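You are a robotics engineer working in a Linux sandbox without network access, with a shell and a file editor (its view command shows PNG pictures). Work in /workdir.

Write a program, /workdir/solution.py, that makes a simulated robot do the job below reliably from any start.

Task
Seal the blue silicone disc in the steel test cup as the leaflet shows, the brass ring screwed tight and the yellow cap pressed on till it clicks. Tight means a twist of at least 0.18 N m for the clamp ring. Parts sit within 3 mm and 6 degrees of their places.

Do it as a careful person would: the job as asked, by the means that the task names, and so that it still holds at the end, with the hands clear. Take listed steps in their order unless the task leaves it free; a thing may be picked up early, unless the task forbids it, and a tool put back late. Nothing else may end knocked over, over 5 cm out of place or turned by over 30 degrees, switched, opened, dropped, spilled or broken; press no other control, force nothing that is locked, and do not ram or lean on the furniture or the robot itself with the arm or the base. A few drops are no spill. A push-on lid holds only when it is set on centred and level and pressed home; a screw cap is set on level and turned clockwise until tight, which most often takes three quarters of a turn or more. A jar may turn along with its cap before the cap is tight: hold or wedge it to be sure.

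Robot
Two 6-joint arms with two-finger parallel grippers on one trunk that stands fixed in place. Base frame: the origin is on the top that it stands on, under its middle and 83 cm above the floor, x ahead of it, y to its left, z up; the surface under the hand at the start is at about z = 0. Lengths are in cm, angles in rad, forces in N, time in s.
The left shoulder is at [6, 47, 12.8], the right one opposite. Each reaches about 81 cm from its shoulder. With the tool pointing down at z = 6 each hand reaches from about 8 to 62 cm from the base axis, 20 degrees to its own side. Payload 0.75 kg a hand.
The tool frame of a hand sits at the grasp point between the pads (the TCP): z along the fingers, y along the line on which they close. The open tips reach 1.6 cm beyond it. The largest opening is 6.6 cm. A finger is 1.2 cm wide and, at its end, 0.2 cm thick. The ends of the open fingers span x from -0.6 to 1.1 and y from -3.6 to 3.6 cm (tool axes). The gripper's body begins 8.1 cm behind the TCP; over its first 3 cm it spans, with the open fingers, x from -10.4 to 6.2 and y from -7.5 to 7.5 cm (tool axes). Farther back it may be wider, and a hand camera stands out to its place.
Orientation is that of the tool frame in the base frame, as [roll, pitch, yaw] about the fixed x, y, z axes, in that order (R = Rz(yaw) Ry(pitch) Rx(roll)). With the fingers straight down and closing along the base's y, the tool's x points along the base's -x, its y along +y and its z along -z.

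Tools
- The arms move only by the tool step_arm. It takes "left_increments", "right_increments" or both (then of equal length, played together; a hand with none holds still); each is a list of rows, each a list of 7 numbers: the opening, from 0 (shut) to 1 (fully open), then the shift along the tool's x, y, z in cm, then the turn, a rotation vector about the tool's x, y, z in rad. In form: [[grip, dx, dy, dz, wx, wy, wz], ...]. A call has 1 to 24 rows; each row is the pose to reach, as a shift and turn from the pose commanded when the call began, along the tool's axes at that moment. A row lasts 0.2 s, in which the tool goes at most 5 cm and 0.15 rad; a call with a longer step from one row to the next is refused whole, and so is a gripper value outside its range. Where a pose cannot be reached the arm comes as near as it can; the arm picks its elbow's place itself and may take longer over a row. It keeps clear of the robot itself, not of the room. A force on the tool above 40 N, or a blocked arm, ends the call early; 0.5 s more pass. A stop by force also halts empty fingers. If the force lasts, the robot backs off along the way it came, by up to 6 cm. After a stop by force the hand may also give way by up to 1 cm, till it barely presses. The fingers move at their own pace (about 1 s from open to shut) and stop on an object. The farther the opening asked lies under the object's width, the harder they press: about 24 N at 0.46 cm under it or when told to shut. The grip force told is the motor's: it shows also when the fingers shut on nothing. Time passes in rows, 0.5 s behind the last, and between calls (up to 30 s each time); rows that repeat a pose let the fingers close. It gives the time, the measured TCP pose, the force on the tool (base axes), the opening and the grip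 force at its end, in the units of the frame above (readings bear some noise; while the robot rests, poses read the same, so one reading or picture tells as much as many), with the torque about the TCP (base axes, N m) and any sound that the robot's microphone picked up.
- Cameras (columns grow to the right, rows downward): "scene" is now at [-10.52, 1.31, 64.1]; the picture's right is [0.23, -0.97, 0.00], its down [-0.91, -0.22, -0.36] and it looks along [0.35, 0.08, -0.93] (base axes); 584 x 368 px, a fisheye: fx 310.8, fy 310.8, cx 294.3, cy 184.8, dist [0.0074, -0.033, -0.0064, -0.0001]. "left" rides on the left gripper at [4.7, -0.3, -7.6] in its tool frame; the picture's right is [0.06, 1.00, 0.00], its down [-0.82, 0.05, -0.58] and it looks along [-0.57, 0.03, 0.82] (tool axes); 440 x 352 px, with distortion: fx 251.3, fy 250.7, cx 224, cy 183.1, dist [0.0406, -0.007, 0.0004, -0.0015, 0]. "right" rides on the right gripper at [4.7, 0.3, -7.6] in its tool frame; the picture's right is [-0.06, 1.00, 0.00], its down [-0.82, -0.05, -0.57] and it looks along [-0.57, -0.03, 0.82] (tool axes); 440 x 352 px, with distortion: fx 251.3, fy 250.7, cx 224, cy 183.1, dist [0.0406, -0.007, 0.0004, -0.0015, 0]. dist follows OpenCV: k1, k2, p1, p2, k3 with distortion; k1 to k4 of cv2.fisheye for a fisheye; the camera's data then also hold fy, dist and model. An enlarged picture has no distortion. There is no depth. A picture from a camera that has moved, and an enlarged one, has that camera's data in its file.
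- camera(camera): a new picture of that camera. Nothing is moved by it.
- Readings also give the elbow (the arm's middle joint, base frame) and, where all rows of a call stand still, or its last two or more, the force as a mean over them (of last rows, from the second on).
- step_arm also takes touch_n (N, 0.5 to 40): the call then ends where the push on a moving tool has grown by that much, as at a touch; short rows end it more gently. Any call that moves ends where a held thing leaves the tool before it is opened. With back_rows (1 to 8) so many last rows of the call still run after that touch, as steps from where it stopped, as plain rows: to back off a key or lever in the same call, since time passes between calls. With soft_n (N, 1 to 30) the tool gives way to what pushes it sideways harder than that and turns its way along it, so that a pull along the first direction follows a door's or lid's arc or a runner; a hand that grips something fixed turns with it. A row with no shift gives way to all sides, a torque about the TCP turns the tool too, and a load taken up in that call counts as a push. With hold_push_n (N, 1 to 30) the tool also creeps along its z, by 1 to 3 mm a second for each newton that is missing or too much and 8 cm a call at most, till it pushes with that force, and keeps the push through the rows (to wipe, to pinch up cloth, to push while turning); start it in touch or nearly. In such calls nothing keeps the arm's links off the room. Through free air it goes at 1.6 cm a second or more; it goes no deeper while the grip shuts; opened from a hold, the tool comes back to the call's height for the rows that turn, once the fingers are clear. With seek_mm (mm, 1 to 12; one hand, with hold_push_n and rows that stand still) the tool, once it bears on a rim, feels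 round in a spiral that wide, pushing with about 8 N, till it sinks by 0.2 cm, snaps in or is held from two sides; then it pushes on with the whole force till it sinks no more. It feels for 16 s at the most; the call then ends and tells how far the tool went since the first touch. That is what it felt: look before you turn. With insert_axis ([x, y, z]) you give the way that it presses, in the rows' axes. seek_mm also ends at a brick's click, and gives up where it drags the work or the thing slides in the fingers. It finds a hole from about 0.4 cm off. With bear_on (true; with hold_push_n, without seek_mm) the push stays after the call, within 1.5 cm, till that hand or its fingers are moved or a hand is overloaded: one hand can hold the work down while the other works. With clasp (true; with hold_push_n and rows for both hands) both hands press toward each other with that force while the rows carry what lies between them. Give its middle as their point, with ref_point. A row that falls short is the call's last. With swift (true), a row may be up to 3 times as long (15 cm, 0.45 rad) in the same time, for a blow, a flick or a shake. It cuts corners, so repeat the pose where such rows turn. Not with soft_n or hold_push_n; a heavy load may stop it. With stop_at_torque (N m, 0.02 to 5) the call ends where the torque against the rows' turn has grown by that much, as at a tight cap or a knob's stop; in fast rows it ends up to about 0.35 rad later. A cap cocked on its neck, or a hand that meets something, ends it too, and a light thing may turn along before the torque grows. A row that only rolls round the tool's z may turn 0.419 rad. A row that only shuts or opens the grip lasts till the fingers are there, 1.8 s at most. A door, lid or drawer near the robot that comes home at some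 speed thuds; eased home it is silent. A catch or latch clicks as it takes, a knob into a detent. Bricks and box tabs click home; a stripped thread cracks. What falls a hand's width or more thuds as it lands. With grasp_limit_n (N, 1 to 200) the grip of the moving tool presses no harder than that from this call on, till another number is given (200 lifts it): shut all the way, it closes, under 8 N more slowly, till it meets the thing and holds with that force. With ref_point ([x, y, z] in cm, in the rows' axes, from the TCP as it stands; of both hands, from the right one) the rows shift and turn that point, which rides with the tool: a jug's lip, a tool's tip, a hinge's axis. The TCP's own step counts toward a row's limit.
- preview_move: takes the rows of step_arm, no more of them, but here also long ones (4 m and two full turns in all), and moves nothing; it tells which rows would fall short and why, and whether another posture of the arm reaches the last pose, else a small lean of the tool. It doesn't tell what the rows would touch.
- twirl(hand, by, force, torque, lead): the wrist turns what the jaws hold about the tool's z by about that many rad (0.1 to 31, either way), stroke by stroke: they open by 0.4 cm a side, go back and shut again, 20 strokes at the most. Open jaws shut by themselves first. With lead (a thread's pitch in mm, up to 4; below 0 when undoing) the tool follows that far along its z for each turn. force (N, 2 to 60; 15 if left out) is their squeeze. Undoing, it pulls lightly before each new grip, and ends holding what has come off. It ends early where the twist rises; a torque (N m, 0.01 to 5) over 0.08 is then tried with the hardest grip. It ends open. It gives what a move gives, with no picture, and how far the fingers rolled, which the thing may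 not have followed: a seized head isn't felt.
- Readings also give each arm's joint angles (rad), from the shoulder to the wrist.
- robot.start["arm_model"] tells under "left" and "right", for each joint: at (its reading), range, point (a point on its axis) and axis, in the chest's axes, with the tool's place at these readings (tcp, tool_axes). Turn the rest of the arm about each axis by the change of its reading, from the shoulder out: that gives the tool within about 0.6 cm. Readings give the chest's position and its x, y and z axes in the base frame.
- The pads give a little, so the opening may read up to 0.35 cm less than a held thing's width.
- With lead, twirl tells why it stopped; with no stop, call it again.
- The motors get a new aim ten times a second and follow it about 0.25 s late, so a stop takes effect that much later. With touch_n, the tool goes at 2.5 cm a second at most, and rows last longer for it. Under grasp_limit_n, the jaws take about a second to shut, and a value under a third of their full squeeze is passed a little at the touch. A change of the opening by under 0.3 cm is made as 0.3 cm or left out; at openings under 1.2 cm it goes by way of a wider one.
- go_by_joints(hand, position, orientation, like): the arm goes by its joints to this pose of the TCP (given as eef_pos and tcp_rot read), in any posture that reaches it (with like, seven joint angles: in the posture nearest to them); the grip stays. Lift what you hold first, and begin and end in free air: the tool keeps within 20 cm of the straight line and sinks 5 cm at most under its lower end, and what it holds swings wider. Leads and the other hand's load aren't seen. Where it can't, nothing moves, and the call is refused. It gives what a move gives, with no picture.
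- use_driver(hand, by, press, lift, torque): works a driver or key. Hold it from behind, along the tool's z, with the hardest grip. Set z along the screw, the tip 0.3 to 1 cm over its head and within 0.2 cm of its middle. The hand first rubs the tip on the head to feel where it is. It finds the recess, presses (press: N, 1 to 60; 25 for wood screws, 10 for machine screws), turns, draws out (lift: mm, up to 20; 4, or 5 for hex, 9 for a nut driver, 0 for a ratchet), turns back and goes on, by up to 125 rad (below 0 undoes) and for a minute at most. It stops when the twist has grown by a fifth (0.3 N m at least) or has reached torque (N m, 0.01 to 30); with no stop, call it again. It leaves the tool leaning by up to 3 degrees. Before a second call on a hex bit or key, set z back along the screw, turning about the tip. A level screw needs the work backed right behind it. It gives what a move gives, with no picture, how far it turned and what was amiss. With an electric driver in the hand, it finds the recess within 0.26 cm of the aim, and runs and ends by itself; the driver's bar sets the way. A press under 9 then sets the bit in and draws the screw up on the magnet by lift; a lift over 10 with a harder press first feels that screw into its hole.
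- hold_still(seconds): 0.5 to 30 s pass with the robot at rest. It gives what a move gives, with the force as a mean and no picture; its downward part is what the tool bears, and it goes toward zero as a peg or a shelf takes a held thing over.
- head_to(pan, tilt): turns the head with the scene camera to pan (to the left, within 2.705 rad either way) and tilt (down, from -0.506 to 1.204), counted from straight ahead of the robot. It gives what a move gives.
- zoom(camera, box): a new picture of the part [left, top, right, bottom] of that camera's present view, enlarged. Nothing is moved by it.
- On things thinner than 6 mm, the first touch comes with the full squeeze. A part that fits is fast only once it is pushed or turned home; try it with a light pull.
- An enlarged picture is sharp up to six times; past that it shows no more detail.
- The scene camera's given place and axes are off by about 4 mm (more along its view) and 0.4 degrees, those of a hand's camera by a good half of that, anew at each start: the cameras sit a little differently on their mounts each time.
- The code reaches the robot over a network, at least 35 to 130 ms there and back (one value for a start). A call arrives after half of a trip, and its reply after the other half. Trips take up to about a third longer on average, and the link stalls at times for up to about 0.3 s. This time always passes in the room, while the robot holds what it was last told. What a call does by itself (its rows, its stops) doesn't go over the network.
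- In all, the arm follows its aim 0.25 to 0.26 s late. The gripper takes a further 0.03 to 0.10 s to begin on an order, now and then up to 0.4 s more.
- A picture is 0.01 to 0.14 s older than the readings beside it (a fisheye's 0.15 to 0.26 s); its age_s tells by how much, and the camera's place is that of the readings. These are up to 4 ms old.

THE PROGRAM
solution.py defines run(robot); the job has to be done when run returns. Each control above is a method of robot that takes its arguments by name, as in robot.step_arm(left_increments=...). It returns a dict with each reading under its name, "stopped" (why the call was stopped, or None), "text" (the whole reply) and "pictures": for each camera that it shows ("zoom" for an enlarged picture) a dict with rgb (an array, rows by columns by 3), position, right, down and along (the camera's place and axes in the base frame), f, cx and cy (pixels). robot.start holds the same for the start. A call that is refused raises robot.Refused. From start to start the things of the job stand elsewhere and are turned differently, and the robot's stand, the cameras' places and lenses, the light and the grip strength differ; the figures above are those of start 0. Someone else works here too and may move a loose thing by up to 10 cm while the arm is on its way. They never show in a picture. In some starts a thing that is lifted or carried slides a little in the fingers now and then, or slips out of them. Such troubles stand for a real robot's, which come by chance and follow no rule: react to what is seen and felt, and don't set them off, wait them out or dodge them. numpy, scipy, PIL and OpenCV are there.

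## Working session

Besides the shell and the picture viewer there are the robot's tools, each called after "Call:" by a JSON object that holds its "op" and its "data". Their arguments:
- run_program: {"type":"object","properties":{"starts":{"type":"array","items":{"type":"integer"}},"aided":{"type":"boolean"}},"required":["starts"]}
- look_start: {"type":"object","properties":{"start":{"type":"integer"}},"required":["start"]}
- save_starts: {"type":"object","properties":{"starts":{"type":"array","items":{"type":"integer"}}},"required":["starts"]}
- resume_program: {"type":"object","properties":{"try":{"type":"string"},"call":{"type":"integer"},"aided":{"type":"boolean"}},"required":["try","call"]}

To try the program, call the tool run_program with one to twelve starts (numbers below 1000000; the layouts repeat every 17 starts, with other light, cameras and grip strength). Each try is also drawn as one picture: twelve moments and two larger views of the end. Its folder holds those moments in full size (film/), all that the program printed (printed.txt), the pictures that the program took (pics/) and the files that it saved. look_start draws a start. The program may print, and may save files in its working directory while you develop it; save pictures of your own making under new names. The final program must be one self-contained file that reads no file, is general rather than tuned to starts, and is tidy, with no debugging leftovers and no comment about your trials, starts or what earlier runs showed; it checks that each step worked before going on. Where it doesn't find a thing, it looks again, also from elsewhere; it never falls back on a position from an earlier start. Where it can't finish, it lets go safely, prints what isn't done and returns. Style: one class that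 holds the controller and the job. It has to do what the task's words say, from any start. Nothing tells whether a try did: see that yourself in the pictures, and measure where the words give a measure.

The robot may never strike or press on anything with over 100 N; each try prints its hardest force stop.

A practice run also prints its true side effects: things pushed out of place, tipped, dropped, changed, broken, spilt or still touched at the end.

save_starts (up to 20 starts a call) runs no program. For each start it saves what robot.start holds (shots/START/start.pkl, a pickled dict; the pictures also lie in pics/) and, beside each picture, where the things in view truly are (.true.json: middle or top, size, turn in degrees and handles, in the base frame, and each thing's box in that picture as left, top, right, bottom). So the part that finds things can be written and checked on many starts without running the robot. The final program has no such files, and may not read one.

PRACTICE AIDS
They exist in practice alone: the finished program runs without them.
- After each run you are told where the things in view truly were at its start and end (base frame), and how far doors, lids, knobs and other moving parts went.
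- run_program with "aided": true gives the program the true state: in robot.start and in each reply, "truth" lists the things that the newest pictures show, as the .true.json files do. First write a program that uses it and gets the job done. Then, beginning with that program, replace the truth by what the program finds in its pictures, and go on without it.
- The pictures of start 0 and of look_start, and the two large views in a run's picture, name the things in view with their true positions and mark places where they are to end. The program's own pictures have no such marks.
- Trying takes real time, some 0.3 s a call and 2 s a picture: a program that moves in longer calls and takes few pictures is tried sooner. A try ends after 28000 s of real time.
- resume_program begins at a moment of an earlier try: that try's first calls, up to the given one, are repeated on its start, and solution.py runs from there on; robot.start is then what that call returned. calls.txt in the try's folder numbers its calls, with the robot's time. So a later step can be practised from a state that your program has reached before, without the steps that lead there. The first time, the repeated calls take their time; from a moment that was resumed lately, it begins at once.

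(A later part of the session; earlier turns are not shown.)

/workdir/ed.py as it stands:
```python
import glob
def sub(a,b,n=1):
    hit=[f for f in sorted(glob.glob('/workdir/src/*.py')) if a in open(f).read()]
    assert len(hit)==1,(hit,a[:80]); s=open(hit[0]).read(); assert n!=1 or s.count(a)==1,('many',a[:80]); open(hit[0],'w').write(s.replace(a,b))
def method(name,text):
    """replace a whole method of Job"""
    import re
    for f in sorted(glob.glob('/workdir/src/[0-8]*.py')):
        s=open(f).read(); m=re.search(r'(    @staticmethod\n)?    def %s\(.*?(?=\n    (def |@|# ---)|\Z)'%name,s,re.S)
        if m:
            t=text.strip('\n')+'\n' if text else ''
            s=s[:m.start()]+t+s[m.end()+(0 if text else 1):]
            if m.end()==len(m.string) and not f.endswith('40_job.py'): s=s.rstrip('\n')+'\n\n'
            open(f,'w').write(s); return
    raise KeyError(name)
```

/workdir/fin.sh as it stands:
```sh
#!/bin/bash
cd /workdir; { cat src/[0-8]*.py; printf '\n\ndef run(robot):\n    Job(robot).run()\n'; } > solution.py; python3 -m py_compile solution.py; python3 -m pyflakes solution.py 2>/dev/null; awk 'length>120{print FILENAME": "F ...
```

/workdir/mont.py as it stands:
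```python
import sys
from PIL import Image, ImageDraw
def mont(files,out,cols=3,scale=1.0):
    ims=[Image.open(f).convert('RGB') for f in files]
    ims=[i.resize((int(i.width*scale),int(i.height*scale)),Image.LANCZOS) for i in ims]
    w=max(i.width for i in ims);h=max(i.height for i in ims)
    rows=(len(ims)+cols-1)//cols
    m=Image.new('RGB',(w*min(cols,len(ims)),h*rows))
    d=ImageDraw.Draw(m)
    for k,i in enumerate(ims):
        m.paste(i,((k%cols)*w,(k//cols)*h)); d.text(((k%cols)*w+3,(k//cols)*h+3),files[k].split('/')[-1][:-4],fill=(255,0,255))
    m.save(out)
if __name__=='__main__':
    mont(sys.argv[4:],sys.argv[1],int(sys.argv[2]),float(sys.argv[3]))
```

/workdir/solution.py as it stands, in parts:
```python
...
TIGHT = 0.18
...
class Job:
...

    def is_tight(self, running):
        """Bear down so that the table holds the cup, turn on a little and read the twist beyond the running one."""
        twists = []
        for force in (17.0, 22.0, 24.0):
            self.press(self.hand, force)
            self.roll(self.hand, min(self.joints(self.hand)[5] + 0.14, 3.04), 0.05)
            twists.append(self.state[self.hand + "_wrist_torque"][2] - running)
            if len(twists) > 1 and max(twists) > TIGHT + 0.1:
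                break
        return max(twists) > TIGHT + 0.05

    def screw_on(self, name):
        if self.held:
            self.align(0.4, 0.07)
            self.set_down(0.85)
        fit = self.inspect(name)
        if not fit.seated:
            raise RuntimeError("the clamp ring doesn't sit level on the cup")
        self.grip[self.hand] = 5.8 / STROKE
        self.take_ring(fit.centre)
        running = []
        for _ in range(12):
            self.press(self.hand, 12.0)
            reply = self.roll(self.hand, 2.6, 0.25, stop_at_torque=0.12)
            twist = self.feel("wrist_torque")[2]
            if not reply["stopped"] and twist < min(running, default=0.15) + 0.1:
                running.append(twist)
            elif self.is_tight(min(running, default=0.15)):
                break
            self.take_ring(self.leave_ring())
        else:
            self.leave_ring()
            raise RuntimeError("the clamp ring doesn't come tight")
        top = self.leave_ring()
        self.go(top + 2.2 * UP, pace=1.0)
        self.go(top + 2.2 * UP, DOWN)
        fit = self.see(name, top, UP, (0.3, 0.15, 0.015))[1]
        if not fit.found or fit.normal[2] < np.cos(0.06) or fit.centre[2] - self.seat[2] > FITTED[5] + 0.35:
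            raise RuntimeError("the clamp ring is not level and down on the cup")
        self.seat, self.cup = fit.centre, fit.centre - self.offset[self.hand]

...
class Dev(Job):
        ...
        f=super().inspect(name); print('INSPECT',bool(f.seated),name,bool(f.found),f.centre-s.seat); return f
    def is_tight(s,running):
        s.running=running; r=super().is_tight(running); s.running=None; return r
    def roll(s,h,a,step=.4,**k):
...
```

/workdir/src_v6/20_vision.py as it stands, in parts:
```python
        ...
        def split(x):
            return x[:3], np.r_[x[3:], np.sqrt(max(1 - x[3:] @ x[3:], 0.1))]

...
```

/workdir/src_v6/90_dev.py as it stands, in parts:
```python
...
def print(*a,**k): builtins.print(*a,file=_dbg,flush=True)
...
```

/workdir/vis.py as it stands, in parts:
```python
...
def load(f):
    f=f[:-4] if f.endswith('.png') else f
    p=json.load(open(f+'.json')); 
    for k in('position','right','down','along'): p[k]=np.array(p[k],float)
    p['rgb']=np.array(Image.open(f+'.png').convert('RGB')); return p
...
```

```bash
cd /workdir; python3 res.py 074 2>&1 | grep -v "INSPECT False .* False" | grep -v "DROP" | cut -c1-130; tail -32 runs/074_start121/dbg.txt | cut -c1-150
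```

```text
074_start121 caps:2.0 gask:3.4/3.8 disc:3.6 slip:4.2/4.3 clam:4.6/4.7 cap: tw [0.26 0.37] n 617
      54 gasket : SETBACK the gasket is not in the fingers @105
      149 disc : SETBACK the disc is not in the fingers @169
      218 gasket : SETBACK the gasket is not in the fingers @238
      277 slip ring : SETBACK the slip ring is not in the fingers @306
      345 clamp ring : SETBACK the clamp ring is not in the fingers @370
      473 cap : SETBACK the cap is not where it was seen @476
      473 cap : SETBACK the cap is not in the fingers @507
      473 cap : INSPECT False cap True [0.02 0.13 1.36]
      473 cap : SETBACK the cap doesn't sit level on the ring @546
      473 cap : INSPECT False cap True [0.02 0.14 1.33]
      473 cap : INSPECT False cap True [0.04 0.12 1.33]
      473 cap : SETBACK the cap doesn't sit level on the ring @551
      473 cap : INSPECT False cap True [0.03 0.15 1.34]
      473 cap : INSPECT False cap True [0.03 0.14 1.36]
      473 cap : SETBACK the cap doesn't sit level on the ring @556
      473 cap : INSPECT False cap True [0.41 0.12 0.44]
      473 cap : INSPECT False cap True [0.03 0.13 1.34]
      473 cap : SETBACK the cap doesn't sit level on the ring @561
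      473 cap : INSPECT False cap True [0.02 0.15 1.33]
      473 cap : INSPECT False cap True [0.43 0.15 0.46]
      473 cap : SETBACK the cap doesn't sit level on the ring @566
      473 cap : INSPECT False cap True [0.02 0.15 1.34]
      473 cap : INSPECT False cap True [0.42 0.15 0.45]
      473 cap : SETBACK the cap doesn't sit level on the ring @571
      473 cap : INSPECT False cap True [0.03 0.16 1.33]
      473 cap : INSPECT False cap True [0.01 0.15 1.33]
      473 cap : SETBACK the cap doesn't sit level on the ring @576
      473 cap : INSPECT False cap True [0.   0.13 1.35]
      473 cap : INSPECT False cap True [0.02 0.1  1.33]
      473 cap : SETBACK the cap doesn't sit level on the ring @581
      473 cap : SURVEY 1 [('apsule', [21.8, -1.4, 2.0], 0), ('st cap', [21.9, -1.3, 6.4], 180)]
      473 cap : SURVEY 2 [('apsule', [21.8, -1.4, 2.0], 0), ('st cap', [21.9, -1.3, 6.4], 180)]
      473 cap : SETBACK the cap is not where it was seen @614
      473 cap : Not fitted: cap (the cap is not where it was seen).
074_start122 caps:2.0 gask:3.4/3.8 disc:3.6 slip:4.2/4.3 clam:4.6/4.7 cap:5.6/5.7 tw [0.24 0.19 0.2 ] n 835
      74 gasket : SETBACK the gasket is not in the fingers @101
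      74 gasket : SETBACK the gasket is not in the fingers @174
      180 disc : SETBACK the disc is not between the fingers @194
      180 disc : SETBACK the disc is not in the fingers @222
      258 gasket : SURVEY 1 [('gasket', [18.5, 5.5, 0.8], 159), ('gasket', [19.1, -2.9, 3.4], 0)]
      258 gasket : SETBACK the gasket is not where it was seen @270
      258 gasket : SETBACK the gasket doesn't stay in the fingers @368
      258 gasket : SURVEY 1 [('gasket', [18.3, 5.2, 0.8], 161), ('gasket', [19.1, -2.9, 3.4], 0)]
      258 gasket : SETBACK the gasket is not where it was seen @386
      258 gasket : SURVEY 1 [('gasket', [18.3, 5.2, 0.8], 161), ('gasket', [19.1, -2.9, 3.4], 0)]
      258 gasket : SURVEY 2 [('gasket', [18.3, 5.2, 0.8], 161), ('gasket', [19.1, -2.9, 3.4], 0)]
      258 gasket : SETBACK the gasket is not in the fingers @492
      258 gasket : SETBACK the cup is not where it was seen @522
      541 slip ring : SETBACK the slip ring is not in the fingers @566
      612 clamp ring : SETBACK the clamp ring is not in the fingers @632
      742 cap : SETBACK the cap is not where it was seen @752
      742 cap : SETBACK the cap is not in the fingers @783
074_start123 caps:2.0 gask:3.4/3.8 disc:3.6 slip:4.2/4.3 clam:4.6/4.7 cap:5.6/5.7 tw [0.24 0.23 0.28] n 563
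      43 gasket : SETBACK the gasket is not in the fingers @88
      150 disc : SETBACK the disc is not in the fingers @174
      216 gasket : SETBACK the gasket is not in the fingers @239
      283 slip ring : SETBACK the slip ring is not in the fingers @308
      350 clamp ring : SETBACK the clamp ring is not in the fingers @369
      486 cap : SETBACK the cap is not in the fingers @512
074_start124 caps:2.0 gask:3.4/3.8 disc:3.6 slip:4.2/4.3 clam:4.6/4.7 cap:5.6/5.7 tw [0.3  0.35] n 618
      38 gasket : SETBACK the gasket is not in the fingers @73
      175 disc : SETBACK the disc is not in the fingers @197
      247 gasket : SURVEY 1 [('gasket', [21.1, 7.1, 0.1], 0)]
      247 gasket : SURVEY 2 [('gasket', [21.1, 7.1, 0.1], 0)]
      247 gasket : SETBACK the gasket is not in the fingers @290
      247 gasket : SURVEY 1 [('gasket', [20.3, 7.3, 0.1], 0)]
      334 slip ring : SETBACK the slip ring is not in the fingers @362
      404 clamp ring : SETBACK the clamp ring is not in the fingers @427
      540 cap : SETBACK the cap is not in the fingers @562
074_start126 caps:2.0 gask:3.4/3.8 disc:3.6 slip:4.2/4.3 clam:4.6/4.7 cap:5.6/5.7 tw [0.29 0.39] n 584
      0 capsule : SETBACK the cup is not where it was seen @38
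      76 gasket : SETBACK the gasket is not in the fingers @125
      178 disc : SETBACK the disc is not in the fingers @197
      237 gasket : SETBACK the gasket is not in the fingers @259
      306 slip ring : SETBACK the slip ring is not in the fingers @333
      368 clamp ring : SETBACK the clamp ring is not in the fingers @392
      511 cap : SETBACK the cap is not in the fingers @533
074_start127 caps:2.0 gask:3.4/3.8 disc:3.6 slip:4.2/4.3 clam:4.6/4.7 cap:5.6/5.7 tw [0.27 0.35] n 597
      47 gasket : SETBACK the gasket is not in the fingers @98
      151 disc : SETBACK the disc is not in the fingers @172
      230 gasket : SETBACK the gasket is not in the fingers @260
      322 slip ring : SETBACK the slip ring is not in the fingers @350
      391 clamp ring : SETBACK the clamp ring is not in the fingers @411
      522 cap : SETBACK the cap is not in the fingers @545
074_start128 caps:2.0 gask:3.4/3.8 disc:3.6 slip:4.2/4.3 clam:4.6/4.7 cap:5.6/5.7 tw [0.31 0.37] n 626
      44 gasket : SETBACK the gasket is not in the fingers @78
      44 gasket : SETBACK the gasket is not in the fingers @112
      44 gasket : SETBACK the gasket is not in the fingers @154
      209 disc : SETBACK the disc is not in the fingers @229
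      276 gasket : SETBACK the gasket is not in the fingers @296
      333 slip ring : SETBACK the slip ring is not in the fingers @360
      408 clamp ring : SETBACK the clamp ring is not in the fingers @431
      535 cap : SETBACK the cap is not where it was seen @538
      535 cap : SETBACK the cap is not in the fingers @567
INSPECT False cap True [0.03 0.13 1.34]
SETBACK the cap doesn't sit level on the ring @561
564 869s cap OK q0.57 s1.00 tool [-0.04  0.15  1.29] tilt [-0.3 -0.1] at [21.86 -1.51  7.15] d [0.02 0.15 0.63]
INSPECT False cap True [0.02 0.15 1.33]
566 872s cap OK q0.46 s1.00 tool [-0.43  0.1   2.19] tilt [-8.   0.3] at [22.26 -1.52  6.27] d [ 0.43  0.15 -0.24]
INSPECT False cap True [0.43 0.15 0.46]
SETBACK the cap doesn't sit level on the ring @566
569 875s cap OK q0.57 s1.00 tool [-0.02  0.09  1.26] tilt [-0.2  0.1] at [21.86 -1.51  7.15] d [0.02 0.15 0.64]
INSPECT False cap True [0.02 0.15 1.34]
571 878s cap OK q0.46 s1.00 tool [-0.43  0.12  2.16] tilt [-8.2  0.5] at [22.26 -1.51  6.26] d [ 0.42  0.15 -0.25]
INSPECT False cap True [0.42 0.15 0.45]
SETBACK the cap doesn't sit level on the ring @571
574 881s cap OK q0.58 s1.00 tool [-0.08  0.35  1.17] tilt [-0.1 -0.1] at [21.87 -1.5   7.14] d [0.03 0.16 0.63]
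INSPECT False cap True [0.03 0.16 1.33]
576 884s cap OK q0.56 s1.00 tool [-0.02  0.23  1.27] tilt [-0.3  0.1] at [21.85 -1.51  7.14] d [0.01 0.15 0.63]
INSPECT False cap True [0.01 0.15 1.33]
SETBACK the cap doesn't sit level on the ring @576
579 887s cap OK q0.56 s1.00 tool [-0.03  0.09  1.3 ] tilt [-0.2 -0. ] at [21.84 -1.53  7.16] d [0.   0.13 0.65]
INSPECT False cap True [0.   0.13 1.35]
581 890s cap OK q0.57 s1.00 tool [-0.    0.21  1.28] tilt [-0.1  0.2] at [21.86 -1.56  7.14] d [0.02 0.1  0.63]
INSPECT False cap True [0.02 0.1  1.33]
SETBACK the cap doesn't sit level on the ring @581
584 893s cap NO q0.43 s1.00 tool [-0.51  0.17  2.12] tilt [-8.5 -1.1] at [22.26 -1.52  6.26] d [ 0.42  0.14 -0.25]
INSPECT False cap False [0.42 0.14 0.45]
SURVEY 0 [('apsule', [21.8, -1.4, 2.0], 0), ('st cap', [21.9, -1.3, 6.4], 180)]
SURVEY 1 [('apsule', [21.8, -1.4, 2.0], 0), ('st cap', [21.9, -1.3, 6.4], 180)]
SURVEY 2 [('apsule', [21.8, -1.4, 2.0], 0), ('st cap', [21.9, -1.3, 6.4], 180)]
611 FIND cap [25.06 -0.46  1.6 ]
614 927s cap NO q0.12 s1.00 tool [ 0.28 -0.32  4.2 ] tilt [ 2.  -0.5] at [24.59 -1.41  1.43] d [-0.52 -0.13 -0.19]
614 927s cap NO q0.15 s0.89 tool [ 1.49 -1.3   2.76] tilt [-1.7 -0.5] at [23.57 -2.58  2.87] d [-1.55 -1.3   1.25]
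SETBACK the cap is not where it was seen @614
Not fitted: cap (the cap is not where it was seen).
```

```bash
cd /workdir; cat > tw.py <<'E'
import pickle,sys,glob,re,numpy as np,collections
H=collections.Counter()
for r in sys.argv[1:]:
  for d in sorted(glob.glob(f'runs/{r}_start*')):
    try: L=pickle.load(open(d+'/log.pkl','rb'))
    except: continue
    for e in L:
        if e['r'].get('heard'): H[str(e['r']['heard'])[:60]]+=1
    idx=[i for i,e in enumerate(L) if 'stop_at_torque' in e['kw']]
    if not idx: continue
    h='left' if 'left_increments' in L[idx[-1]]['kw'] else 'right'
    out=[]
    for e in L[idx[-1]-1:idx[-1]+11]:
        T={t['name']:t for t in e['r'].get('truth') or []}
        if 'clamp ring' in T and 'test cup' in T and h+'_force' in e['r']:
            s='%d/%.0f/%.2f'%((T['clamp ring']['yaw']-T['test cup']['yaw'])%360,e['r'][h+'_force'][2],e['r'][h+'_wrist_torque'][2])
            if not out or out[-1].split('/')[0]!=s.split('/')[0] or len(e['kw'].get(h+'_increments',[]))==3: out.append(s)
    print(d[9:],' '.join(out))
print(H)
E
python3 tw.py 069 074
```

```text
start100 346/14/-0.04 209/1/-0.20 208/-0/-0.21 209/21/-0.28 208/19/0.38 206/31/0.44 207/-0/-0.07 206/-2/-0.08
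start101 123/14/-0.01 335/11/0.18 335/21/0.35 334/29/0.43
start102 151/14/0.00 10/1/-0.16 9/14/0.01 10/14/0.33 9/24/-0.13 10/20/0.45
start103 222/14/-0.02 77/1/-0.18 77/22/0.41 78/30/-0.06 76/32/0.46
start104 60/15/-0.07 269/10/0.26 268/19/-0.10 269/19/0.38 268/28/-0.13 268/25/0.46
start105 78/16/-0.03 78/22/0.41 77/30/0.40
start106 213/17/-0.02 58/2/-0.14 58/19/0.34 56/26/0.33 57/28/0.40
start107 193/16/-0.11 53/0/-0.16 53/21/0.39 51/29/0.43 52/0/0.00
start108 104/15/0.00 105/0/-0.20 104/20/0.37 104/29/0.43
start97 51/14/0.00 267/0/-0.21 266/22/0.43 265/28/0.51
start98 14/11/-0.03 236/1/-0.21 235/23/0.45 233/32/0.57
start121 358/13/0.00 216/-0/-0.20 216/19/0.37 214/28/0.48
start122 267/14/-0.02 122/2/-0.21 123/20/-0.25 123/20/0.34 122/29/0.29 122/30/0.30
start123 211/14/-0.07 56/-0/-0.13 56/20/0.33 57/31/-0.35 55/28/0.32 54/33/-0.34 54/34/0.37
start124 193/14/-0.06 49/12/0.27 49/22/0.36 48/27/0.41
start126 81/14/0.01 82/2/-0.17 81/24/-0.19 82/22/0.40 81/31/0.50
start127 228/14/0.03 78/1/-0.18 77/0/-0.15 77/24/0.38 76/28/0.46
start128 236/14/0.00 97/11/0.27 96/24/0.00 97/24/0.42 95/26/0.48 96/0/0.01
Counter({'snap': 17, 'thud': 1})
```

```bash
cd /workdir; for r in 053 054 055 057 058 059 069 074; do for d in runs/${r}_start*; do [ -f $d/dbg.txt ] && grep CONFIRM $d/dbg.txt | awk -v d=${d##*start} '{s=s" "$2; if($2>m)m=$2; r=$3} END{if(NR)printf "%.2f %s run%.2f [%s]\n",m,d,r,s}'; done; done | sort -n | awk 'NR<=14 || NR%12==0'
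```

```text
0.24 122 run0.10 [ 0.24 0.19 0.20]
0.28 123 run0.09 [ 0.24 0.23 0.28]
0.29 105 run0.12 [ 0.29 0.28]
0.29 108 run0.14 [ 0.23 0.29]
0.29 58 run0.13 [ 0.22 0.29]
0.30 27 run0.08 [ 0.20666666666666667 0.2966666666666667]
0.30 51 run0.13 [ 0.25 0.30]
0.30 77 run0.12 [ 0.26 0.30]
0.31 59 run0.14 [ 0.24 0.31]
0.31 67 run0.07 [ 0.28 0.31]
0.31 82 run0.11 [ 0.21 0.31]
0.31 95 run0.08 [ 0.23 0.31]
0.32 48 run0.12 [ 0.31666666666666665 0.31666666666666665]
0.32 68 run0.09 [ 0.29 0.32]
0.34 107 run0.09 [ 0.30 0.34]
0.35 60 run0.12 [ 0.26 0.35]
0.37 57 run0.10 [ 0.33 0.37]
0.42 80 run0.11 [ 0.33 0.42]
```

```bash
cd /workdir; python3 - <<'E'
from ed import *
sub("def is_tight(self, running):","def measure_twist(self, running):")
sub("        return max(twists) > TIGHT + 0.05\n","        return max(twists)\n")
sub("        running = []\n","        running, twists = [], []\n")
sub('''            elif self.is_tight(min(running, default=0.15)):
                break
''','''            else:
                twists.append(self.measure_twist(min(running, default=0.15)))
                if max(twists) > TIGHT + 0.06 / len(twists):
                    break
''')
sub('''    def is_tight(s,running):
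        s.running=running; r=super().is_tight(running)''','''    def measure_twist(s,running):
        s.running=running; r=super().measure_twist(running)''')
E
./fin.sh; rm -rf src_v6; cp -r src src_v6; cp solution.py final_v6.py
```

```text
1225 solution.py
```

Call:
{"op": "run_program", "data": {"starts": [129,130,131,132,133,134,135,136,137,138,139,140]}}

```text
start 129: the program ran to its end; ended at 623 s after 424 calls; force stops 0; side effects: none; picture: runs/075_start129/film.png
truly, at the start (base frame, cm): test cup middle [19.1, -6.9, 2.2], turned 177.0 degrees; desiccant capsule middle [30.9, 22.3, 1.8], turned -103.0 degrees; flat gasket middle [23.6, 24.0, 1.7], turned -103.0 degrees; silicone disc middle [21.8, 16.2, 1.7], turned -103.0 degrees; flat gasket middle [29.1, 14.5, 1.7], turned -103.0 degrees; slip ring middle [22.0, -16.6, 2.0], turned -100.0 degrees; clamp ring middle [34.5, -23.4, 1.6], turned 24.0 degrees; dust cap middle [17.6, 3.1, 0.6], turned -174.0 degrees; parts board middle [25.6, 19.4, 0.9], turned -103.0 degrees; parts board middle [24.3, -21.1, 0.9], turned -100.0 degrees; table sign middle [54.0, 28.0, 5.5], turned -174.0 degrees; sealed pad case middle [32.2, -42.5, 1.6], turned -86.0 degrees; sealed button tin middle [23.5, -42.5, 1.7], turned -97.0 degrees; parts board middle [27.0, -42.5, 0.4], turned -90.0 degrees; wiring chart middle [65.0, 42.7, 17.6], turned 180.0 degrees; leaflet middle [73.6, -2.6, 13.3], turned -79.0 degrees
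truly, at the end (base frame, cm): test cup middle [27.4, 1.1, 2.2], turned 15.0 degrees; desiccant capsule middle [27.5, 1.1, 2.0], turned 93.0 degrees; clamp ring middle [27.4, 1.1, 4.6], turned -155.0 degrees; dust cap middle [27.4, 1.1, 5.6], turned -173.0 degrees; sealed button tin middle [23.5, -42.5, 1.7], turned -97.0 degrees; parts board middle [27.0, -42.5, 0.4], turned -90.0 degrees; sealed pad case middle [32.2, -42.5, 1.6], turned -86.0 degrees; parts board middle [24.3, -21.1, 0.9], turned -100.0 degrees; parts board middle [25.6, 19.4, 0.9], turned -103.0 degrees; rubber strip middle [35.0, 60.0, 1.9], turned 180.0 degrees; parts board middle [35.0, 60.5, 0.8], turned 180.0 degrees; table sign middle [54.0, 28.0, 5.5], turned -174.0 degrees
truly, parts that move: sixth island drawer slides from 0 (shut) to 360 (open) mm: 0 at the start, 0 to 0 on the way, 0 at the end

start 130: the program ran to its end; ended at 686 s after 461 calls; force stops 0; side effects: vc seal0 on the floor; vc disc on the floor; picture: runs/075_start130/film.png
truly, at the start (base frame, cm): test cup middle [9.7, 1.7, 2.2], turned 92.0 degrees; desiccant capsule middle [30.8, 11.6, 1.8], turned -109.0 degrees; flat gasket middle [23.7, 14.0, 1.7], turned -109.0 degrees; silicone disc middle [21.1, 6.5, 1.7], turned -109.0 degrees; flat gasket middle [28.2, 4.0, 1.7], turned -109.0 degrees; slip ring middle [21.9, -15.9, 2.0], turned -81.0 degrees; clamp ring middle [36.4, -24.4, 1.6], turned -46.0 degrees; dust cap middle [24.8, -27.2, 1.4], turned -176.0 degrees; parts board middle [25.2, 9.3, 0.9], turned -109.0 degrees; parts board middle [25.4, -19.4, 0.9], turned -81.0 degrees; table sign middle [54.0, 28.0, 5.5], turned -174.0 degrees; sealed pad case middle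 [32.2, -42.5, 1.6], turned -86.0 degrees; sealed button tin middle [23.5, -42.5, 1.7], turned -97.0 degrees; parts board middle [27.0, -42.5, 0.4], turned -90.0 degrees; leaflet middle [69.3, -10.8, 13.3], turned -107.0 degrees
truly, at the end (base frame, cm): test cup middle [18.4, -4.3, 2.2], turned 74.0 degrees; desiccant capsule middle [18.3, -4.3, 2.0], turned -126.0 degrees; silicone disc middle [-107.5, 71.1, -80.9], turned 53.0 degrees; flat gasket middle [18.4, -4.3, 3.4], turned -124.0 degrees; clamp ring middle [18.4, -4.3, 4.6], turned -88.0 degrees; dust cap middle [18.4, -4.3, 5.6], turned -177.0 degrees; sealed button tin middle [23.5, -42.5, 1.7], turned -97.0 degrees; parts board middle [27.0, -42.5, 0.4], turned -90.0 degrees; sealed pad case middle [32.2, -42.5, 1.6], turned -86.0 degrees; parts board middle [25.4, -19.4, 0.9], turned -81.0 degrees; parts board middle [25.2, 9.2, 0.9], turned -109.0 degrees; rubber strip middle [35.0, 60.0, 1.9], turned 180.0 degrees; parts board middle [35.0, 60.5, 0.8], turned 180.0 degrees; table sign middle [54.0, 28.0, 5.5], turned -174.0 degrees
truly, parts that move: sixth island drawer slides from 0 (shut) to 360 (open) mm: 0 at the start, 0 to 0 on the way, 0 at the end

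start 131: the program ran to its end; ended at 637 s after 454 calls; force stops 0; side effects: none; picture: runs/075_start131/film.png
truly, at the start (base frame, cm): test cup middle [26.6, -2.7, 2.2], turned -9.0 degrees; desiccant capsule middle [30.9, 19.7, 1.8], turned -89.0 degrees; flat gasket middle [23.4, 19.7, 1.7], turned -89.0 degrees; silicone disc middle [23.4, 11.7, 1.7], turned -89.0 degrees; flat gasket middle [30.9, 11.7, 1.7], turned -89.0 degrees; slip ring middle [18.1, -16.6, 2.0], turned -106.0 degrees; clamp ring middle [27.9, -27.3, 1.8], turned -119.0 degrees; dust cap middle [18.7, -3.8, 0.6], turned -39.0 degrees; parts board middle [26.4, 15.7, 0.9], turned -89.0 degrees; parts board middle [19.9, -21.3, 0.9], turned -106.0 degrees; table sign middle [54.0, 28.0, 5.5], turned -174.0 degrees; sealed button tin middle [23.5, -42.5, 1.7], turned -97.0 degrees; sealed pad case middle [32.2, -42.5, 1.6], turned -86.0 degrees; parts board middle [27.0, -42.5, 0.4], turned -90.0 degrees; leaflet middle [70.4, -1.5, 13.3], turned -92.0 degrees
truly, at the end (base frame, cm): test cup middle [26.1, -3.0, 2.2], turned -63.0 degrees; desiccant capsule middle [26.1, -3.1, 2.0], turned -146.0 degrees; flat gasket middle [26.1, -3.0, 3.8], turned -146.0 degrees; clamp ring middle [26.1, -3.0, 4.6], turned -175.0 degrees; dust cap middle [26.1, -3.0, 5.6], turned -39.0 degrees; sealed button tin middle [23.5, -42.5, 1.7], turned -97.0 degrees; parts board middle [27.0, -42.5, 0.4], turned -90.0 degrees; sealed pad case middle [32.2, -42.5, 1.6], turned -86.0 degrees; parts board middle [19.9, -21.3, 0.9], turned -106.0 degrees; parts board middle [26.4, 15.7, 0.9], turned -90.0 degrees; rubber strip middle [35.0, 60.0, 1.9], turned 180.0 degrees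; parts board middle [35.0, 60.5, 0.8], turned 180.0 degrees; table sign middle [54.0, 28.0, 5.5], turned -174.0 degrees
truly, parts that move: sixth island drawer slides from 0 (shut) to 360 (open) mm: 0 at the start, 0 to 0 on the way, 0 at the end

start 132: the program ran to its end; ended at 662 s after 422 calls; force stops 0; side effects: none; picture: runs/075_start132/film.png
truly, at the start (base frame, cm): test cup middle [20.8, 0.0, 2.2], turned 59.0 degrees; desiccant capsule middle [31.0, 20.4, 1.8], turned -94.0 degrees; flat gasket middle [23.5, 21.0, 1.7], turned -94.0 degrees; silicone disc middle [23.0, 13.0, 1.7], turned -94.0 degrees; flat gasket middle [30.4, 12.4, 1.7], turned -94.0 degrees; slip ring middle [23.5, -14.0, 2.0], turned -95.0 degrees; clamp ring middle [28.9, -32.0, 1.2], turned -61.0 degrees; dust cap middle [9.1, -29.7, 0.6], turned -138.0 degrees; parts board middle [26.1, -18.3, 0.9], turned -95.0 degrees; parts board middle [26.2, 16.7, 0.9], turned -94.0 degrees; table sign middle [54.0, 28.0, 5.5], turned -174.0 degrees; sealed pad case middle [32.2, -42.5, 1.6], turned -86.0 degrees; sealed button tin middle [23.5, -42.5, 1.7], turned -97.0 degrees; parts board middle [27.0, -42.5, 0.4], turned -90.0 degrees; leaflet middle [70.4, -8.0, 13.3], turned -103.0 degrees; wiring chart middle [65.0, 42.7, 17.6], turned 180.0 degrees
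truly, at the end (base frame, cm): test cup middle [20.3, -0.4, 2.2], turned 41.0 degrees; desiccant capsule middle [20.3, -0.4, 2.0], turned -114.0 degrees; flat gasket middle [104.7, 32.6, 0.4], turned 58.0 degrees; clamp ring middle [20.3, -0.4, 4.4], turned -72.0 degrees; dust cap middle [20.3, -0.4, 5.4], turned -158.0 degrees; sealed button tin middle [23.5, -42.5, 1.7], turned -97.0 degrees; parts board middle [27.0, -42.5, 0.4], turned -90.0 degrees; sealed pad case middle [32.2, -42.5, 1.6], turned -86.0 degrees; parts board middle [26.1, -18.3, 0.9], turned -95.0 degrees; parts board middle [26.2, 16.8, 0.9], turned -94.0 degrees; rubber strip middle [35.0, 60.0, 1.9], turned 180.0 degrees; parts board middle [35.0, 60.5, 0.8], turned 180.0 degrees; table sign middle [54.0, 28.0, 5.5], turned -174.0 degrees
truly, parts that move: sixth island drawer slides from 0 (shut) to 360 (open) mm: 0 at the start, 0 to 0 on the way, 0 at the end

start 133: the program ran to its end; ended at 671 s after 467 calls; force stops 0; side effects: none; picture: runs/075_start133/film.png
truly, at the start (base frame, cm): test cup middle [9.0, 6.2, 2.2], turned 96.0 degrees; desiccant capsule middle [27.3, 28.1, 1.8], turned -76.0 degrees; flat gasket middle [20.0, 26.2, 1.7], turned -76.0 degrees; silicone disc middle [21.9, 18.5, 1.7], turned -76.0 degrees; flat gasket middle [29.2, 20.3, 1.7], turned -76.0 degrees; slip ring middle [18.8, -15.4, 2.0], turned -79.0 degrees; clamp ring middle [32.5, -19.9, 1.8], turned 58.0 degrees; dust cap middle [21.8, -4.4, 0.6], turned -175.0 degrees; sealed pad case middle [32.2, -42.5, 1.6], turned -86.0 degrees; parts board middle [27.0, -42.5, 0.4], turned -90.0 degrees; sealed button tin middle [23.5, -42.5, 1.7], turned -97.0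 degrees; table sign middle [54.0, 28.0, 5.5], turned -174.0 degrees; parts board middle [23.9, 23.1, 0.9], turned -76.0 degrees; wiring chart middle [65.3, 42.5, 17.6], turned -179.0 degrees; rubber strip middle [35.0, 60.0, 1.9], turned -180.0 degrees; parts board middle [35.0, 60.5, 0.8], turned -180.0 degrees
truly, at the end (base frame, cm): test cup middle [18.2, 5.8, 2.2], turned 75.0 degrees; clamp ring middle [18.2, 5.8, 4.6], turned 22.0 degrees; dust cap middle [18.2, 5.8, 5.6], turned -171.0 degrees; sealed button tin middle [23.5, -42.5, 1.7], turned -97.0 degrees; parts board middle [27.0, -42.5, 0.4], turned -90.0 degrees; sealed pad case middle [32.2, -42.5, 1.6], turned -86.0 degrees; parts board middle [23.9, 23.1, 0.9], turned -76.0 degrees; parts board middle [22.5, -18.7, 0.9], turned -79.0 degrees; rubber strip middle [35.0, 60.0, 1.9], turned -180.0 degrees; parts board middle [35.0, 60.5, 0.8], turned -180.0 degrees; table sign middle [54.0, 28.0, 5.5], turned -174.0 degrees
truly, parts that move: sixth island drawer slides from 0 (shut) to 360 (open) mm: 0 at the start, 0 to 0 on the way, 0 at the end

start 134: the program ran to its end; ended at 632 s after 427 calls; force stops 0; side effects: none; picture: runs/075_start134/film.png
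truly, at the start (base frame, cm): test cup middle [14.2, 6.0, 2.2], turned -95.0 degrees; desiccant capsule middle [29.1, 24.7, 1.8], turned -95.0 degrees; flat gasket middle [21.6, 25.3, 1.7], turned -95.0 degrees; silicone disc middle [20.9, 17.4, 1.7], turned -95.0 degrees; flat gasket middle [28.3, 16.7, 1.7], turned -95.0 degrees; slip ring middle [19.4, -14.6, 2.0], turned -84.0 degrees; clamp ring middle [39.8, -26.2, 1.2], turned 115.0 degrees; dust cap middle [8.4, -22.5, 0.6], turned 176.0 degrees; parts board middle [24.2, 21.1, 0.9], turned -95.0 degrees; parts board middle [22.8, -18.3, 0.9], turned -84.0 degrees; table sign middle [54.0, 28.0, 5.5], turned -174.0 degrees; leaflet middle [68.3, -11.6, 13.3], turned -94.0 degrees; sealed pad case middle [32.2, -42.5, 1.6], turned -86.0 degrees; parts board middle [27.0, -42.5, 0.4], turned -90.0 degrees; sealed button tin middle [23.5, -42.5, 1.7], turned -97.0 degrees
truly, at the end (base frame, cm): test cup middle [21.3, 0.9, 2.2], turned 87.0 degrees; desiccant capsule middle [21.3, 0.9, 2.0], turned 100.0 degrees; flat gasket middle [21.3, 0.9, 3.4], turned 79.0 degrees; clamp ring middle [21.3, 0.9, 4.6], turned -67.0 degrees; dust cap middle [21.3, 0.9, 5.6], turned -180.0 degrees; sealed button tin middle [23.5, -42.5, 1.7], turned -97.0 degrees; parts board middle [27.0, -42.5, 0.4], turned -90.0 degrees; sealed pad case middle [32.2, -42.5, 1.6], turned -86.0 degrees; parts board middle [24.2, 21.1, 0.9], turned -95.0 degrees; parts board middle [22.8, -18.3, 0.9], turned -84.0 degrees; rubber strip middle [35.0, 60.0, 1.9], turned 180.0 degrees; parts board middle [35.0, 60.5, 0.8], turned 180.0 degrees; table sign middle [54.0, 28.0, 5.5], turned -174.0 degrees

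start 135: the program ran to its end; ended at 599 s after 393 calls; force stops 0; side effects: none; picture: runs/075_start135/film.png
truly, at the start (base frame, cm): test cup middle [25.5, -4.1, 2.2], turned -111.0 degrees; desiccant capsule middle [29.1, 22.8, 1.8], turned -104.0 degrees; flat gasket middle [21.8, 24.6, 1.7], turned -104.0 degrees; silicone disc middle [19.8, 16.9, 1.7], turned -104.0 degrees; flat gasket middle [27.1, 15.0, 1.7], turned -104.0 degrees; slip ring middle [23.9, -15.6, 2.0], turned -101.0 degrees; clamp ring middle [40.7, -24.4, 1.2], turned -131.0 degrees; dust cap middle [15.0, 0.8, 0.6], turned -89.0 degrees; parts board middle [23.7, 20.0, 0.9], turned -104.0 degrees; parts board middle [26.1, -20.1, 0.9], turned -101.0 degrees; table sign middle [54.0, 28.0, 5.5], turned -174.0 degrees; sealed pad case middle [32.2, -42.5, 1.6], turned -86.0 degrees; sealed button tin middle [23.5, -42.5, 1.7], turned -97.0 degrees; parts board middle [27.0, -42.5, 0.4], turned -90.0 degrees; leaflet middle [68.5, -3.6, 13.3], turned -98.0 degrees; wiring chart middle [65.0, 42.7, 17.6], turned 180.0 degrees
truly, at the end (base frame, cm): test cup middle [24.9, -3.6, 2.2], turned 74.0 degrees; desiccant capsule middle [25.0, -3.6, 2.0], turned 80.0 degrees; flat gasket middle [25.0, -3.6, 3.4], turned 80.0 degrees; clamp ring middle [24.9, -3.6, 4.6], turned 48.0 degrees; dust cap middle [24.9, -3.6, 5.6], turned -88.0 degrees; sealed button tin middle [23.5, -42.5, 1.7], turned -97.0 degrees; parts board middle [27.0, -42.5, 0.4], turned -90.0 degrees; sealed pad case middle [32.2, -42.5, 1.6], turned -86.0 degrees; parts board middle [26.1, -20.1, 0.9], turned -101.0 degrees; parts board middle [23.7, 20.0, 0.9], turned -105.0 degrees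; rubber strip middle [35.0, 60.0, 1.9], turned 180.0 degrees; parts board middle [35.0, 60.5, 0.8], turned 180.0 degrees; table sign middle [54.0, 28.0, 5.5], turned -174.0 degrees
truly, parts that move: sixth island drawer slides from 0 (shut) to 360 (open) mm: 0 at the start, 0 to 0 on the way, 0 at the end

start 136: the program ran to its end; ended at 618 s after 390 calls; force stops 0; side effects: none; picture: runs/075_start136/film.png
truly, at the start (base frame, cm): test cup middle [2.5, -23.5, 2.2], turned -140.0 degrees; desiccant capsule middle [29.5, 14.4, 1.8], turned -78.0 degrees; flat gasket middle [22.2, 12.9, 1.7], turned -78.0 degrees; silicone disc middle [23.8, 5.1, 1.7], turned -78.0 degrees; flat gasket middle [31.1, 6.6, 1.7], turned -78.0 degrees; slip ring middle [21.6, -14.4, 2.0], turned -89.0 degrees; clamp ring middle [38.6, -27.2, 1.2], turned -127.0 degrees; dust cap middle [11.1, 6.5, 0.6], turned -108.0 degrees; rubber strip middle [35.0, 60.0, 1.9], turned 180.0 degrees; parts board middle [35.0, 60.5, 0.8], turned 180.0 degrees; strip fixture middle [54.0, 58.8, 3.7], turned 180.0 degrees; wiring chart middle [65.0, 42.7, 17.6], turned 180.0 degrees; table sign middle [54.0, 28.0, 5.5], turned -174.0 degrees; sealed button tin middle [23.5, -42.5, 1.7], turned -97.0 degrees; sealed pad case middle [32.2, -42.5, 1.6], turned -86.0 degrees; parts board middle [27.0, -42.5, 0.4], turned -90.0 degrees
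truly, at the end (base frame, cm): test cup middle [17.6, -4.9, 2.2], turned 174.0 degrees; clamp ring middle [17.6, -4.9, 4.6], turned -177.0 degrees; dust cap middle [17.6, -4.9, 5.6], turned -109.0 degrees; sealed button tin middle [23.5, -42.5, 1.7], turned -97.0 degrees; parts board middle [27.0, -42.5, 0.4], turned -90.0 degrees; sealed pad case middle [32.2, -42.5, 1.6], turned -86.0 degrees; parts board middle [24.6, -18.3, 0.9], turned -89.0 degrees; parts board middle [25.9, 9.6, 0.9], turned -78.0 degrees; rubber strip middle [35.0, 60.0, 1.9], turned 180.0 degrees; parts board middle [35.0, 60.5, 0.8], turned 180.0 degrees; table sign middle [54.0, 28.0, 5.5], turned -174.0 degrees

start 137: the program ran to its end; ended at 569 s after 398 calls; force stops 0; side effects: none; picture: runs/075_start137/film.png
truly, at the start (base frame, cm): test cup middle [22.9, -5.2, 2.2], turned -177.0 degrees; desiccant capsule middle [30.1, 24.3, 1.8], turned -97.0 degrees; flat gasket middle [22.6, 25.2, 1.7], turned -97.0 degrees; silicone disc middle [21.6, 17.3, 1.7], turned -97.0 degrees; flat gasket middle [29.1, 16.4, 1.7], turned -97.0 degrees; slip ring middle [21.5, -15.6, 2.0], turned -97.0 degrees; clamp ring middle [27.8, -20.3, 2.0], turned -98.0 degrees; dust cap middle [14.8, -29.0, 1.0], turned -149.0 degrees; parts board middle [24.0, -19.9, 0.9], turned -97.0 degrees; parts board middle [25.1, 20.9, 0.9], turned -97.0 degrees; table sign middle [54.0, 28.0, 5.5], turned -174.0 degrees; leaflet middle [67.3, -6.1, 13.3], turned -102.0 degrees; sealed pad case middle [32.2, -42.5, 1.6], turned -86.0 degrees; parts board middle [27.0, -42.5, 0.4], turned -90.0 degrees; sealed button tin middle [23.5, -42.5, 1.7], turned -97.0 degrees;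 wiring chart middle [65.0, 42.7, 17.6], turned 180.0 degrees
truly, at the end (base frame, cm): test cup middle [22.5, -4.9, 2.2], turned 101.0 degrees; desiccant capsule middle [22.5, -4.8, 2.0], turned 177.0 degrees; flat gasket middle [22.5, -4.9, 3.8], turned -179.0 degrees; flat gasket middle [22.5, -4.9, 3.4], turned 179.0 degrees; clamp ring middle [22.5, -4.9, 4.6], turned 158.0 degrees; dust cap middle [22.5, -4.9, 5.6], turned 152.0 degrees; sealed button tin middle [23.5, -42.5, 1.7], turned -97.0 degrees; parts board middle [27.0, -42.5, 0.4], turned -90.0 degrees; sealed pad case middle [32.2, -42.5, 1.6], turned -86.0 degrees; parts board middle [25.1, 21.0, 0.9], turned -97.0 degrees; parts board middle [24.0, -19.9, 0.9], turned -97.0 degrees; rubber strip middle [35.0, 60.0, 1.9], turned 180.0 degrees; parts board middle [35.0, 60.5, 0.8], turned 180.0 degrees; table sign middle [54.0, 28.0, 5.5], turned -174.0 degrees
truly, parts that move: sixth island drawer slides from 0 (shut) to 360 (open) mm: 0 at the start, 0 to 0 on the way, 0 at the end

start 138: the program ran to its end; ended at 532 s after 352 calls; force stops 0; side effects: none; picture: runs/075_start138/film.png
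truly, at the start (base frame, cm): test cup middle [22.3, -0.8, 2.2], turned -104.0 degrees; desiccant capsule middle [31.2, 24.9, 1.8], turned -103.0 degrees; flat gasket middle [23.9, 26.6, 1.7], turned -103.0 degrees; silicone disc middle [22.1, 18.8, 1.7], turned -103.0 degrees; flat gasket middle [29.4, 17.1, 1.7], turned -103.0 degrees; slip ring middle [20.5, -16.6, 2.0], turned -98.0 degrees; clamp ring middle [27.7, -30.7, 1.8], turned 91.0 degrees; dust cap middle [8.0, -9.7, 0.6], turned -115.0 degrees; parts board middle [25.9, 22.0, 0.9], turned -103.0 degrees; parts board middle [22.9, -21.0, 0.9], turned -98.0 degrees; table sign middle [54.0, 28.0, 5.5], turned -174.0 degrees; sealed pad case middle [32.2, -42.5, 1.6], turned -86.0 degrees; sealed button tin middle [23.5, -42.5, 1.7], turned -97.0 degrees; parts board middle [27.0, -42.5, 0.4], turned -90.0 degrees; wiring chart middle [65.0, 42.7, 17.6], turned 180.0 degrees
truly, at the end (base frame, cm): test cup middle [21.7, -0.6, 2.2], turned 81.0 degrees; desiccant capsule middle [21.6, -0.7, 2.0], turned 81.0 degrees; flat gasket middle [21.7, -0.5, 3.8], turned 80.0 degrees; flat gasket middle [21.7, -0.5, 3.4], turned 81.0 degrees; clamp ring middle [21.7, -0.6, 4.6], turned -13.0 degrees; dust cap middle [21.7, -0.6, 5.6], turned -115.0 degrees; sealed button tin middle [23.5, -42.5, 1.7], turned -97.0 degrees; parts board middle [27.0, -42.5, 0.4], turned -90.0 degrees; sealed pad case middle [32.2, -42.5, 1.6], turned -86.0 degrees; parts board middle [25.9, 22.0, 0.9], turned -103.0 degrees; parts board middle [22.9, -21.0, 0.9], turned -98.0 degrees; rubber strip middle [35.0, 60.0, 1.9], turned 180.0 degrees; parts board middle [35.0, 60.5, 0.8], turned 180.0 degrees; table sign middle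 [54.0, 28.0, 5.5], turned -174.0 degrees
truly, parts that move: sixth island drawer slides from 0 (shut) to 360 (open) mm: 0 at the start, 0 to 0 on the way, 0 at the end

start 139: the program ran to its end; ended at 558 s after 381 calls; force stops 0; side effects: none; picture: runs/075_start139/film.png
truly, at the start (base frame, cm): test cup middle [11.7, 12.3, 2.2], turned -98.0 degrees; desiccant capsule middle [30.0, 17.7, 1.8], turned -88.0 degrees; flat gasket middle [22.5, 17.5, 1.7], turned -88.0 degrees; silicone disc middle [22.7, 9.5, 1.7], turned -88.0 degrees; flat gasket middle [30.2, 9.7, 1.7], turned -88.0 degrees; slip ring middle [18.0, -15.9, 2.0], turned -100.0 degrees; clamp ring middle [29.6, -29.9, 1.6], turned 29.0 degrees; dust cap middle [10.3, 2.2, 0.6], turned -56.0 degrees; parts board middle [20.2, -20.4, 0.9], turned -100.0 degrees; parts board middle [25.6, 13.6, 0.9], turned -88.0 degrees; table sign middle [54.0, 28.0, 5.5], turned -174.0 degrees; sealed pad case middle [32.2, -42.5, 1.6], turned -86.0 degrees; parts board middle [27.0, -42.5, 0.4], turned -90.0 degrees; sealed button tin middle [23.5, -42.5, 1.7], turned -97.0 degrees; wiring chart middle [65.0, 42.7, 17.6], turned 180.0 degrees; leaflet middle [71.8, -11.6, 13.3], turned -104.0 degrees
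truly, at the end (base frame, cm): test cup middle [18.1, -2.0, 2.2], turned 175.0 degrees; desiccant capsule middle [18.1, -2.1, 2.0], turned -169.0 degrees; flat gasket middle [18.1, -2.0, 3.8], turned 166.0 degrees; clamp ring middle [18.1, -2.0, 4.6], turned -65.0 degrees; dust cap middle [18.1, -2.0, 5.6], turned -26.0 degrees; sealed button tin middle [23.5, -42.5, 1.7], turned -97.0 degrees; parts board middle [27.0, -42.5, 0.4], turned -90.0 degrees; sealed pad case middle [32.2, -42.5, 1.6], turned -86.0 degrees; parts board middle [20.2, -20.4, 0.9], turned -100.0 degrees; parts board middle [25.6, 13.6, 0.9], turned -88.0 degrees; rubber strip middle [35.0, 60.0, 1.9], turned 180.0 degrees; parts board middle [35.0, 60.5, 0.8], turned 180.0 degrees; table sign middle [54.0, 28.0, 5.5], turned -174.0 degrees
truly, parts that move: sixth island drawer slides from 0 (shut) to 360 (open) mm: 0 at the start, 0 to 0 on the way, 0 at the end

start 140: the program ran to its end; ended at 614 s after 440 calls; force stops 0; side effects: none; picture: runs/075_start140/film.png
truly, at the start (base frame, cm): test cup middle [24.9, 4.6, 2.2], turned -5.0 degrees; desiccant capsule middle [28.3, 28.8, 1.8], turned -68.0 degrees; flat gasket middle [21.4, 26.1, 1.7], turned -68.0 degrees; silicone disc middle [24.3, 18.6, 1.7], turned -68.0 degrees; flat gasket middle [31.3, 21.4, 1.7], turned -68.0 degrees; slip ring middle [14.8, -14.3, 2.0], turned -99.0 degrees; clamp ring middle [39.9, -28.8, 1.2], turned 58.0 degrees; dust cap middle [15.0, 2.3, 0.6], turned 91.0 degrees; parts board middle [25.6, 23.5, 0.9], turned -68.0 degrees; table sign middle [54.0, 28.0, 5.5], turned -174.0 degrees; parts board middle [17.2, -18.7, 0.9], turned -99.0 degrees; leaflet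 middle [67.1, -8.5, 13.3], turned -104.0 degrees; wiring chart middle [65.0, 42.7, 17.6], turned 180.0 degrees; sealed pad case middle [32.2, -42.5, 1.6], turned -86.0 degrees; rubber strip middle [35.0, 60.0, 1.9], turned 180.0 degrees; parts board middle [35.0, 60.5, 0.8], turned 180.0 degrees
truly, at the end (base frame, cm): test cup middle [23.8, -3.7, 2.2], turned -33.0 degrees; flat gasket middle [23.7, -3.7, 3.4], turned -85.0 degrees; clamp ring middle [23.8, -3.7, 4.6], turned 12.0 degrees; dust cap middle [23.8, -3.7, 5.6], turned 92.0 degrees; sealed button tin middle [23.5, -42.5, 1.7], turned -97.0 degrees; parts board middle [27.0, -42.5, 0.4], turned -90.0 degrees; sealed pad case middle [32.2, -42.5, 1.6], turned -86.0 degrees; parts board middle [25.6, 23.6, 0.9], turned -68.0 degrees; parts board middle [17.2, -18.7, 0.9], turned -99.0 degrees; rubber strip middle [35.0, 60.0, 1.9], turned 180.0 degrees; parts board middle [35.0, 60.5, 0.8], turned 180.0 degrees; table sign middle [54.0, 28.0, 5.5], turned -174.0 degrees
truly, parts that move: sixth island drawer slides from 0 (shut) to 360 (open) mm: 0 at the start, 0 to 0 on the way, 0 at the end
```

```bash
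cd /workdir; cat > cuppics.py <<'E'
"""cuppics.py RUNDIR: hand pictures taken near the cup (by camera place), as a montage list"""
import sys,glob,json,numpy as np
d=sys.argv[1]; x,y=float(sys.argv[2]),float(sys.argv[3]); out=[]
for f in sorted(glob.glob(f'runs/{d}/pics/*_zoom.json')):
    j=json.load(open(f)); p=np.array(j['position']); a=np.array(j['along'])
    if p[2]<25:
        t=p+a*(4.4-p[2])/a[2]
        if np.hypot(t[0]-x,t[1]-y)<4: out.append(f[:-4]+'png')
print(' '.join(out))
E
python3 mont.py /tmp/a.png 8 0.42 $(python3 cuppics.py 075_start130 18.4 -4.3 | cut -d' ' -f3-42); python3 mont.py /tmp/b.png 8 0.42 $(python3 cuppics.py 075_start132 20.8 0 | cut -d' ' -f3-42)
```

```text
(no output)
```

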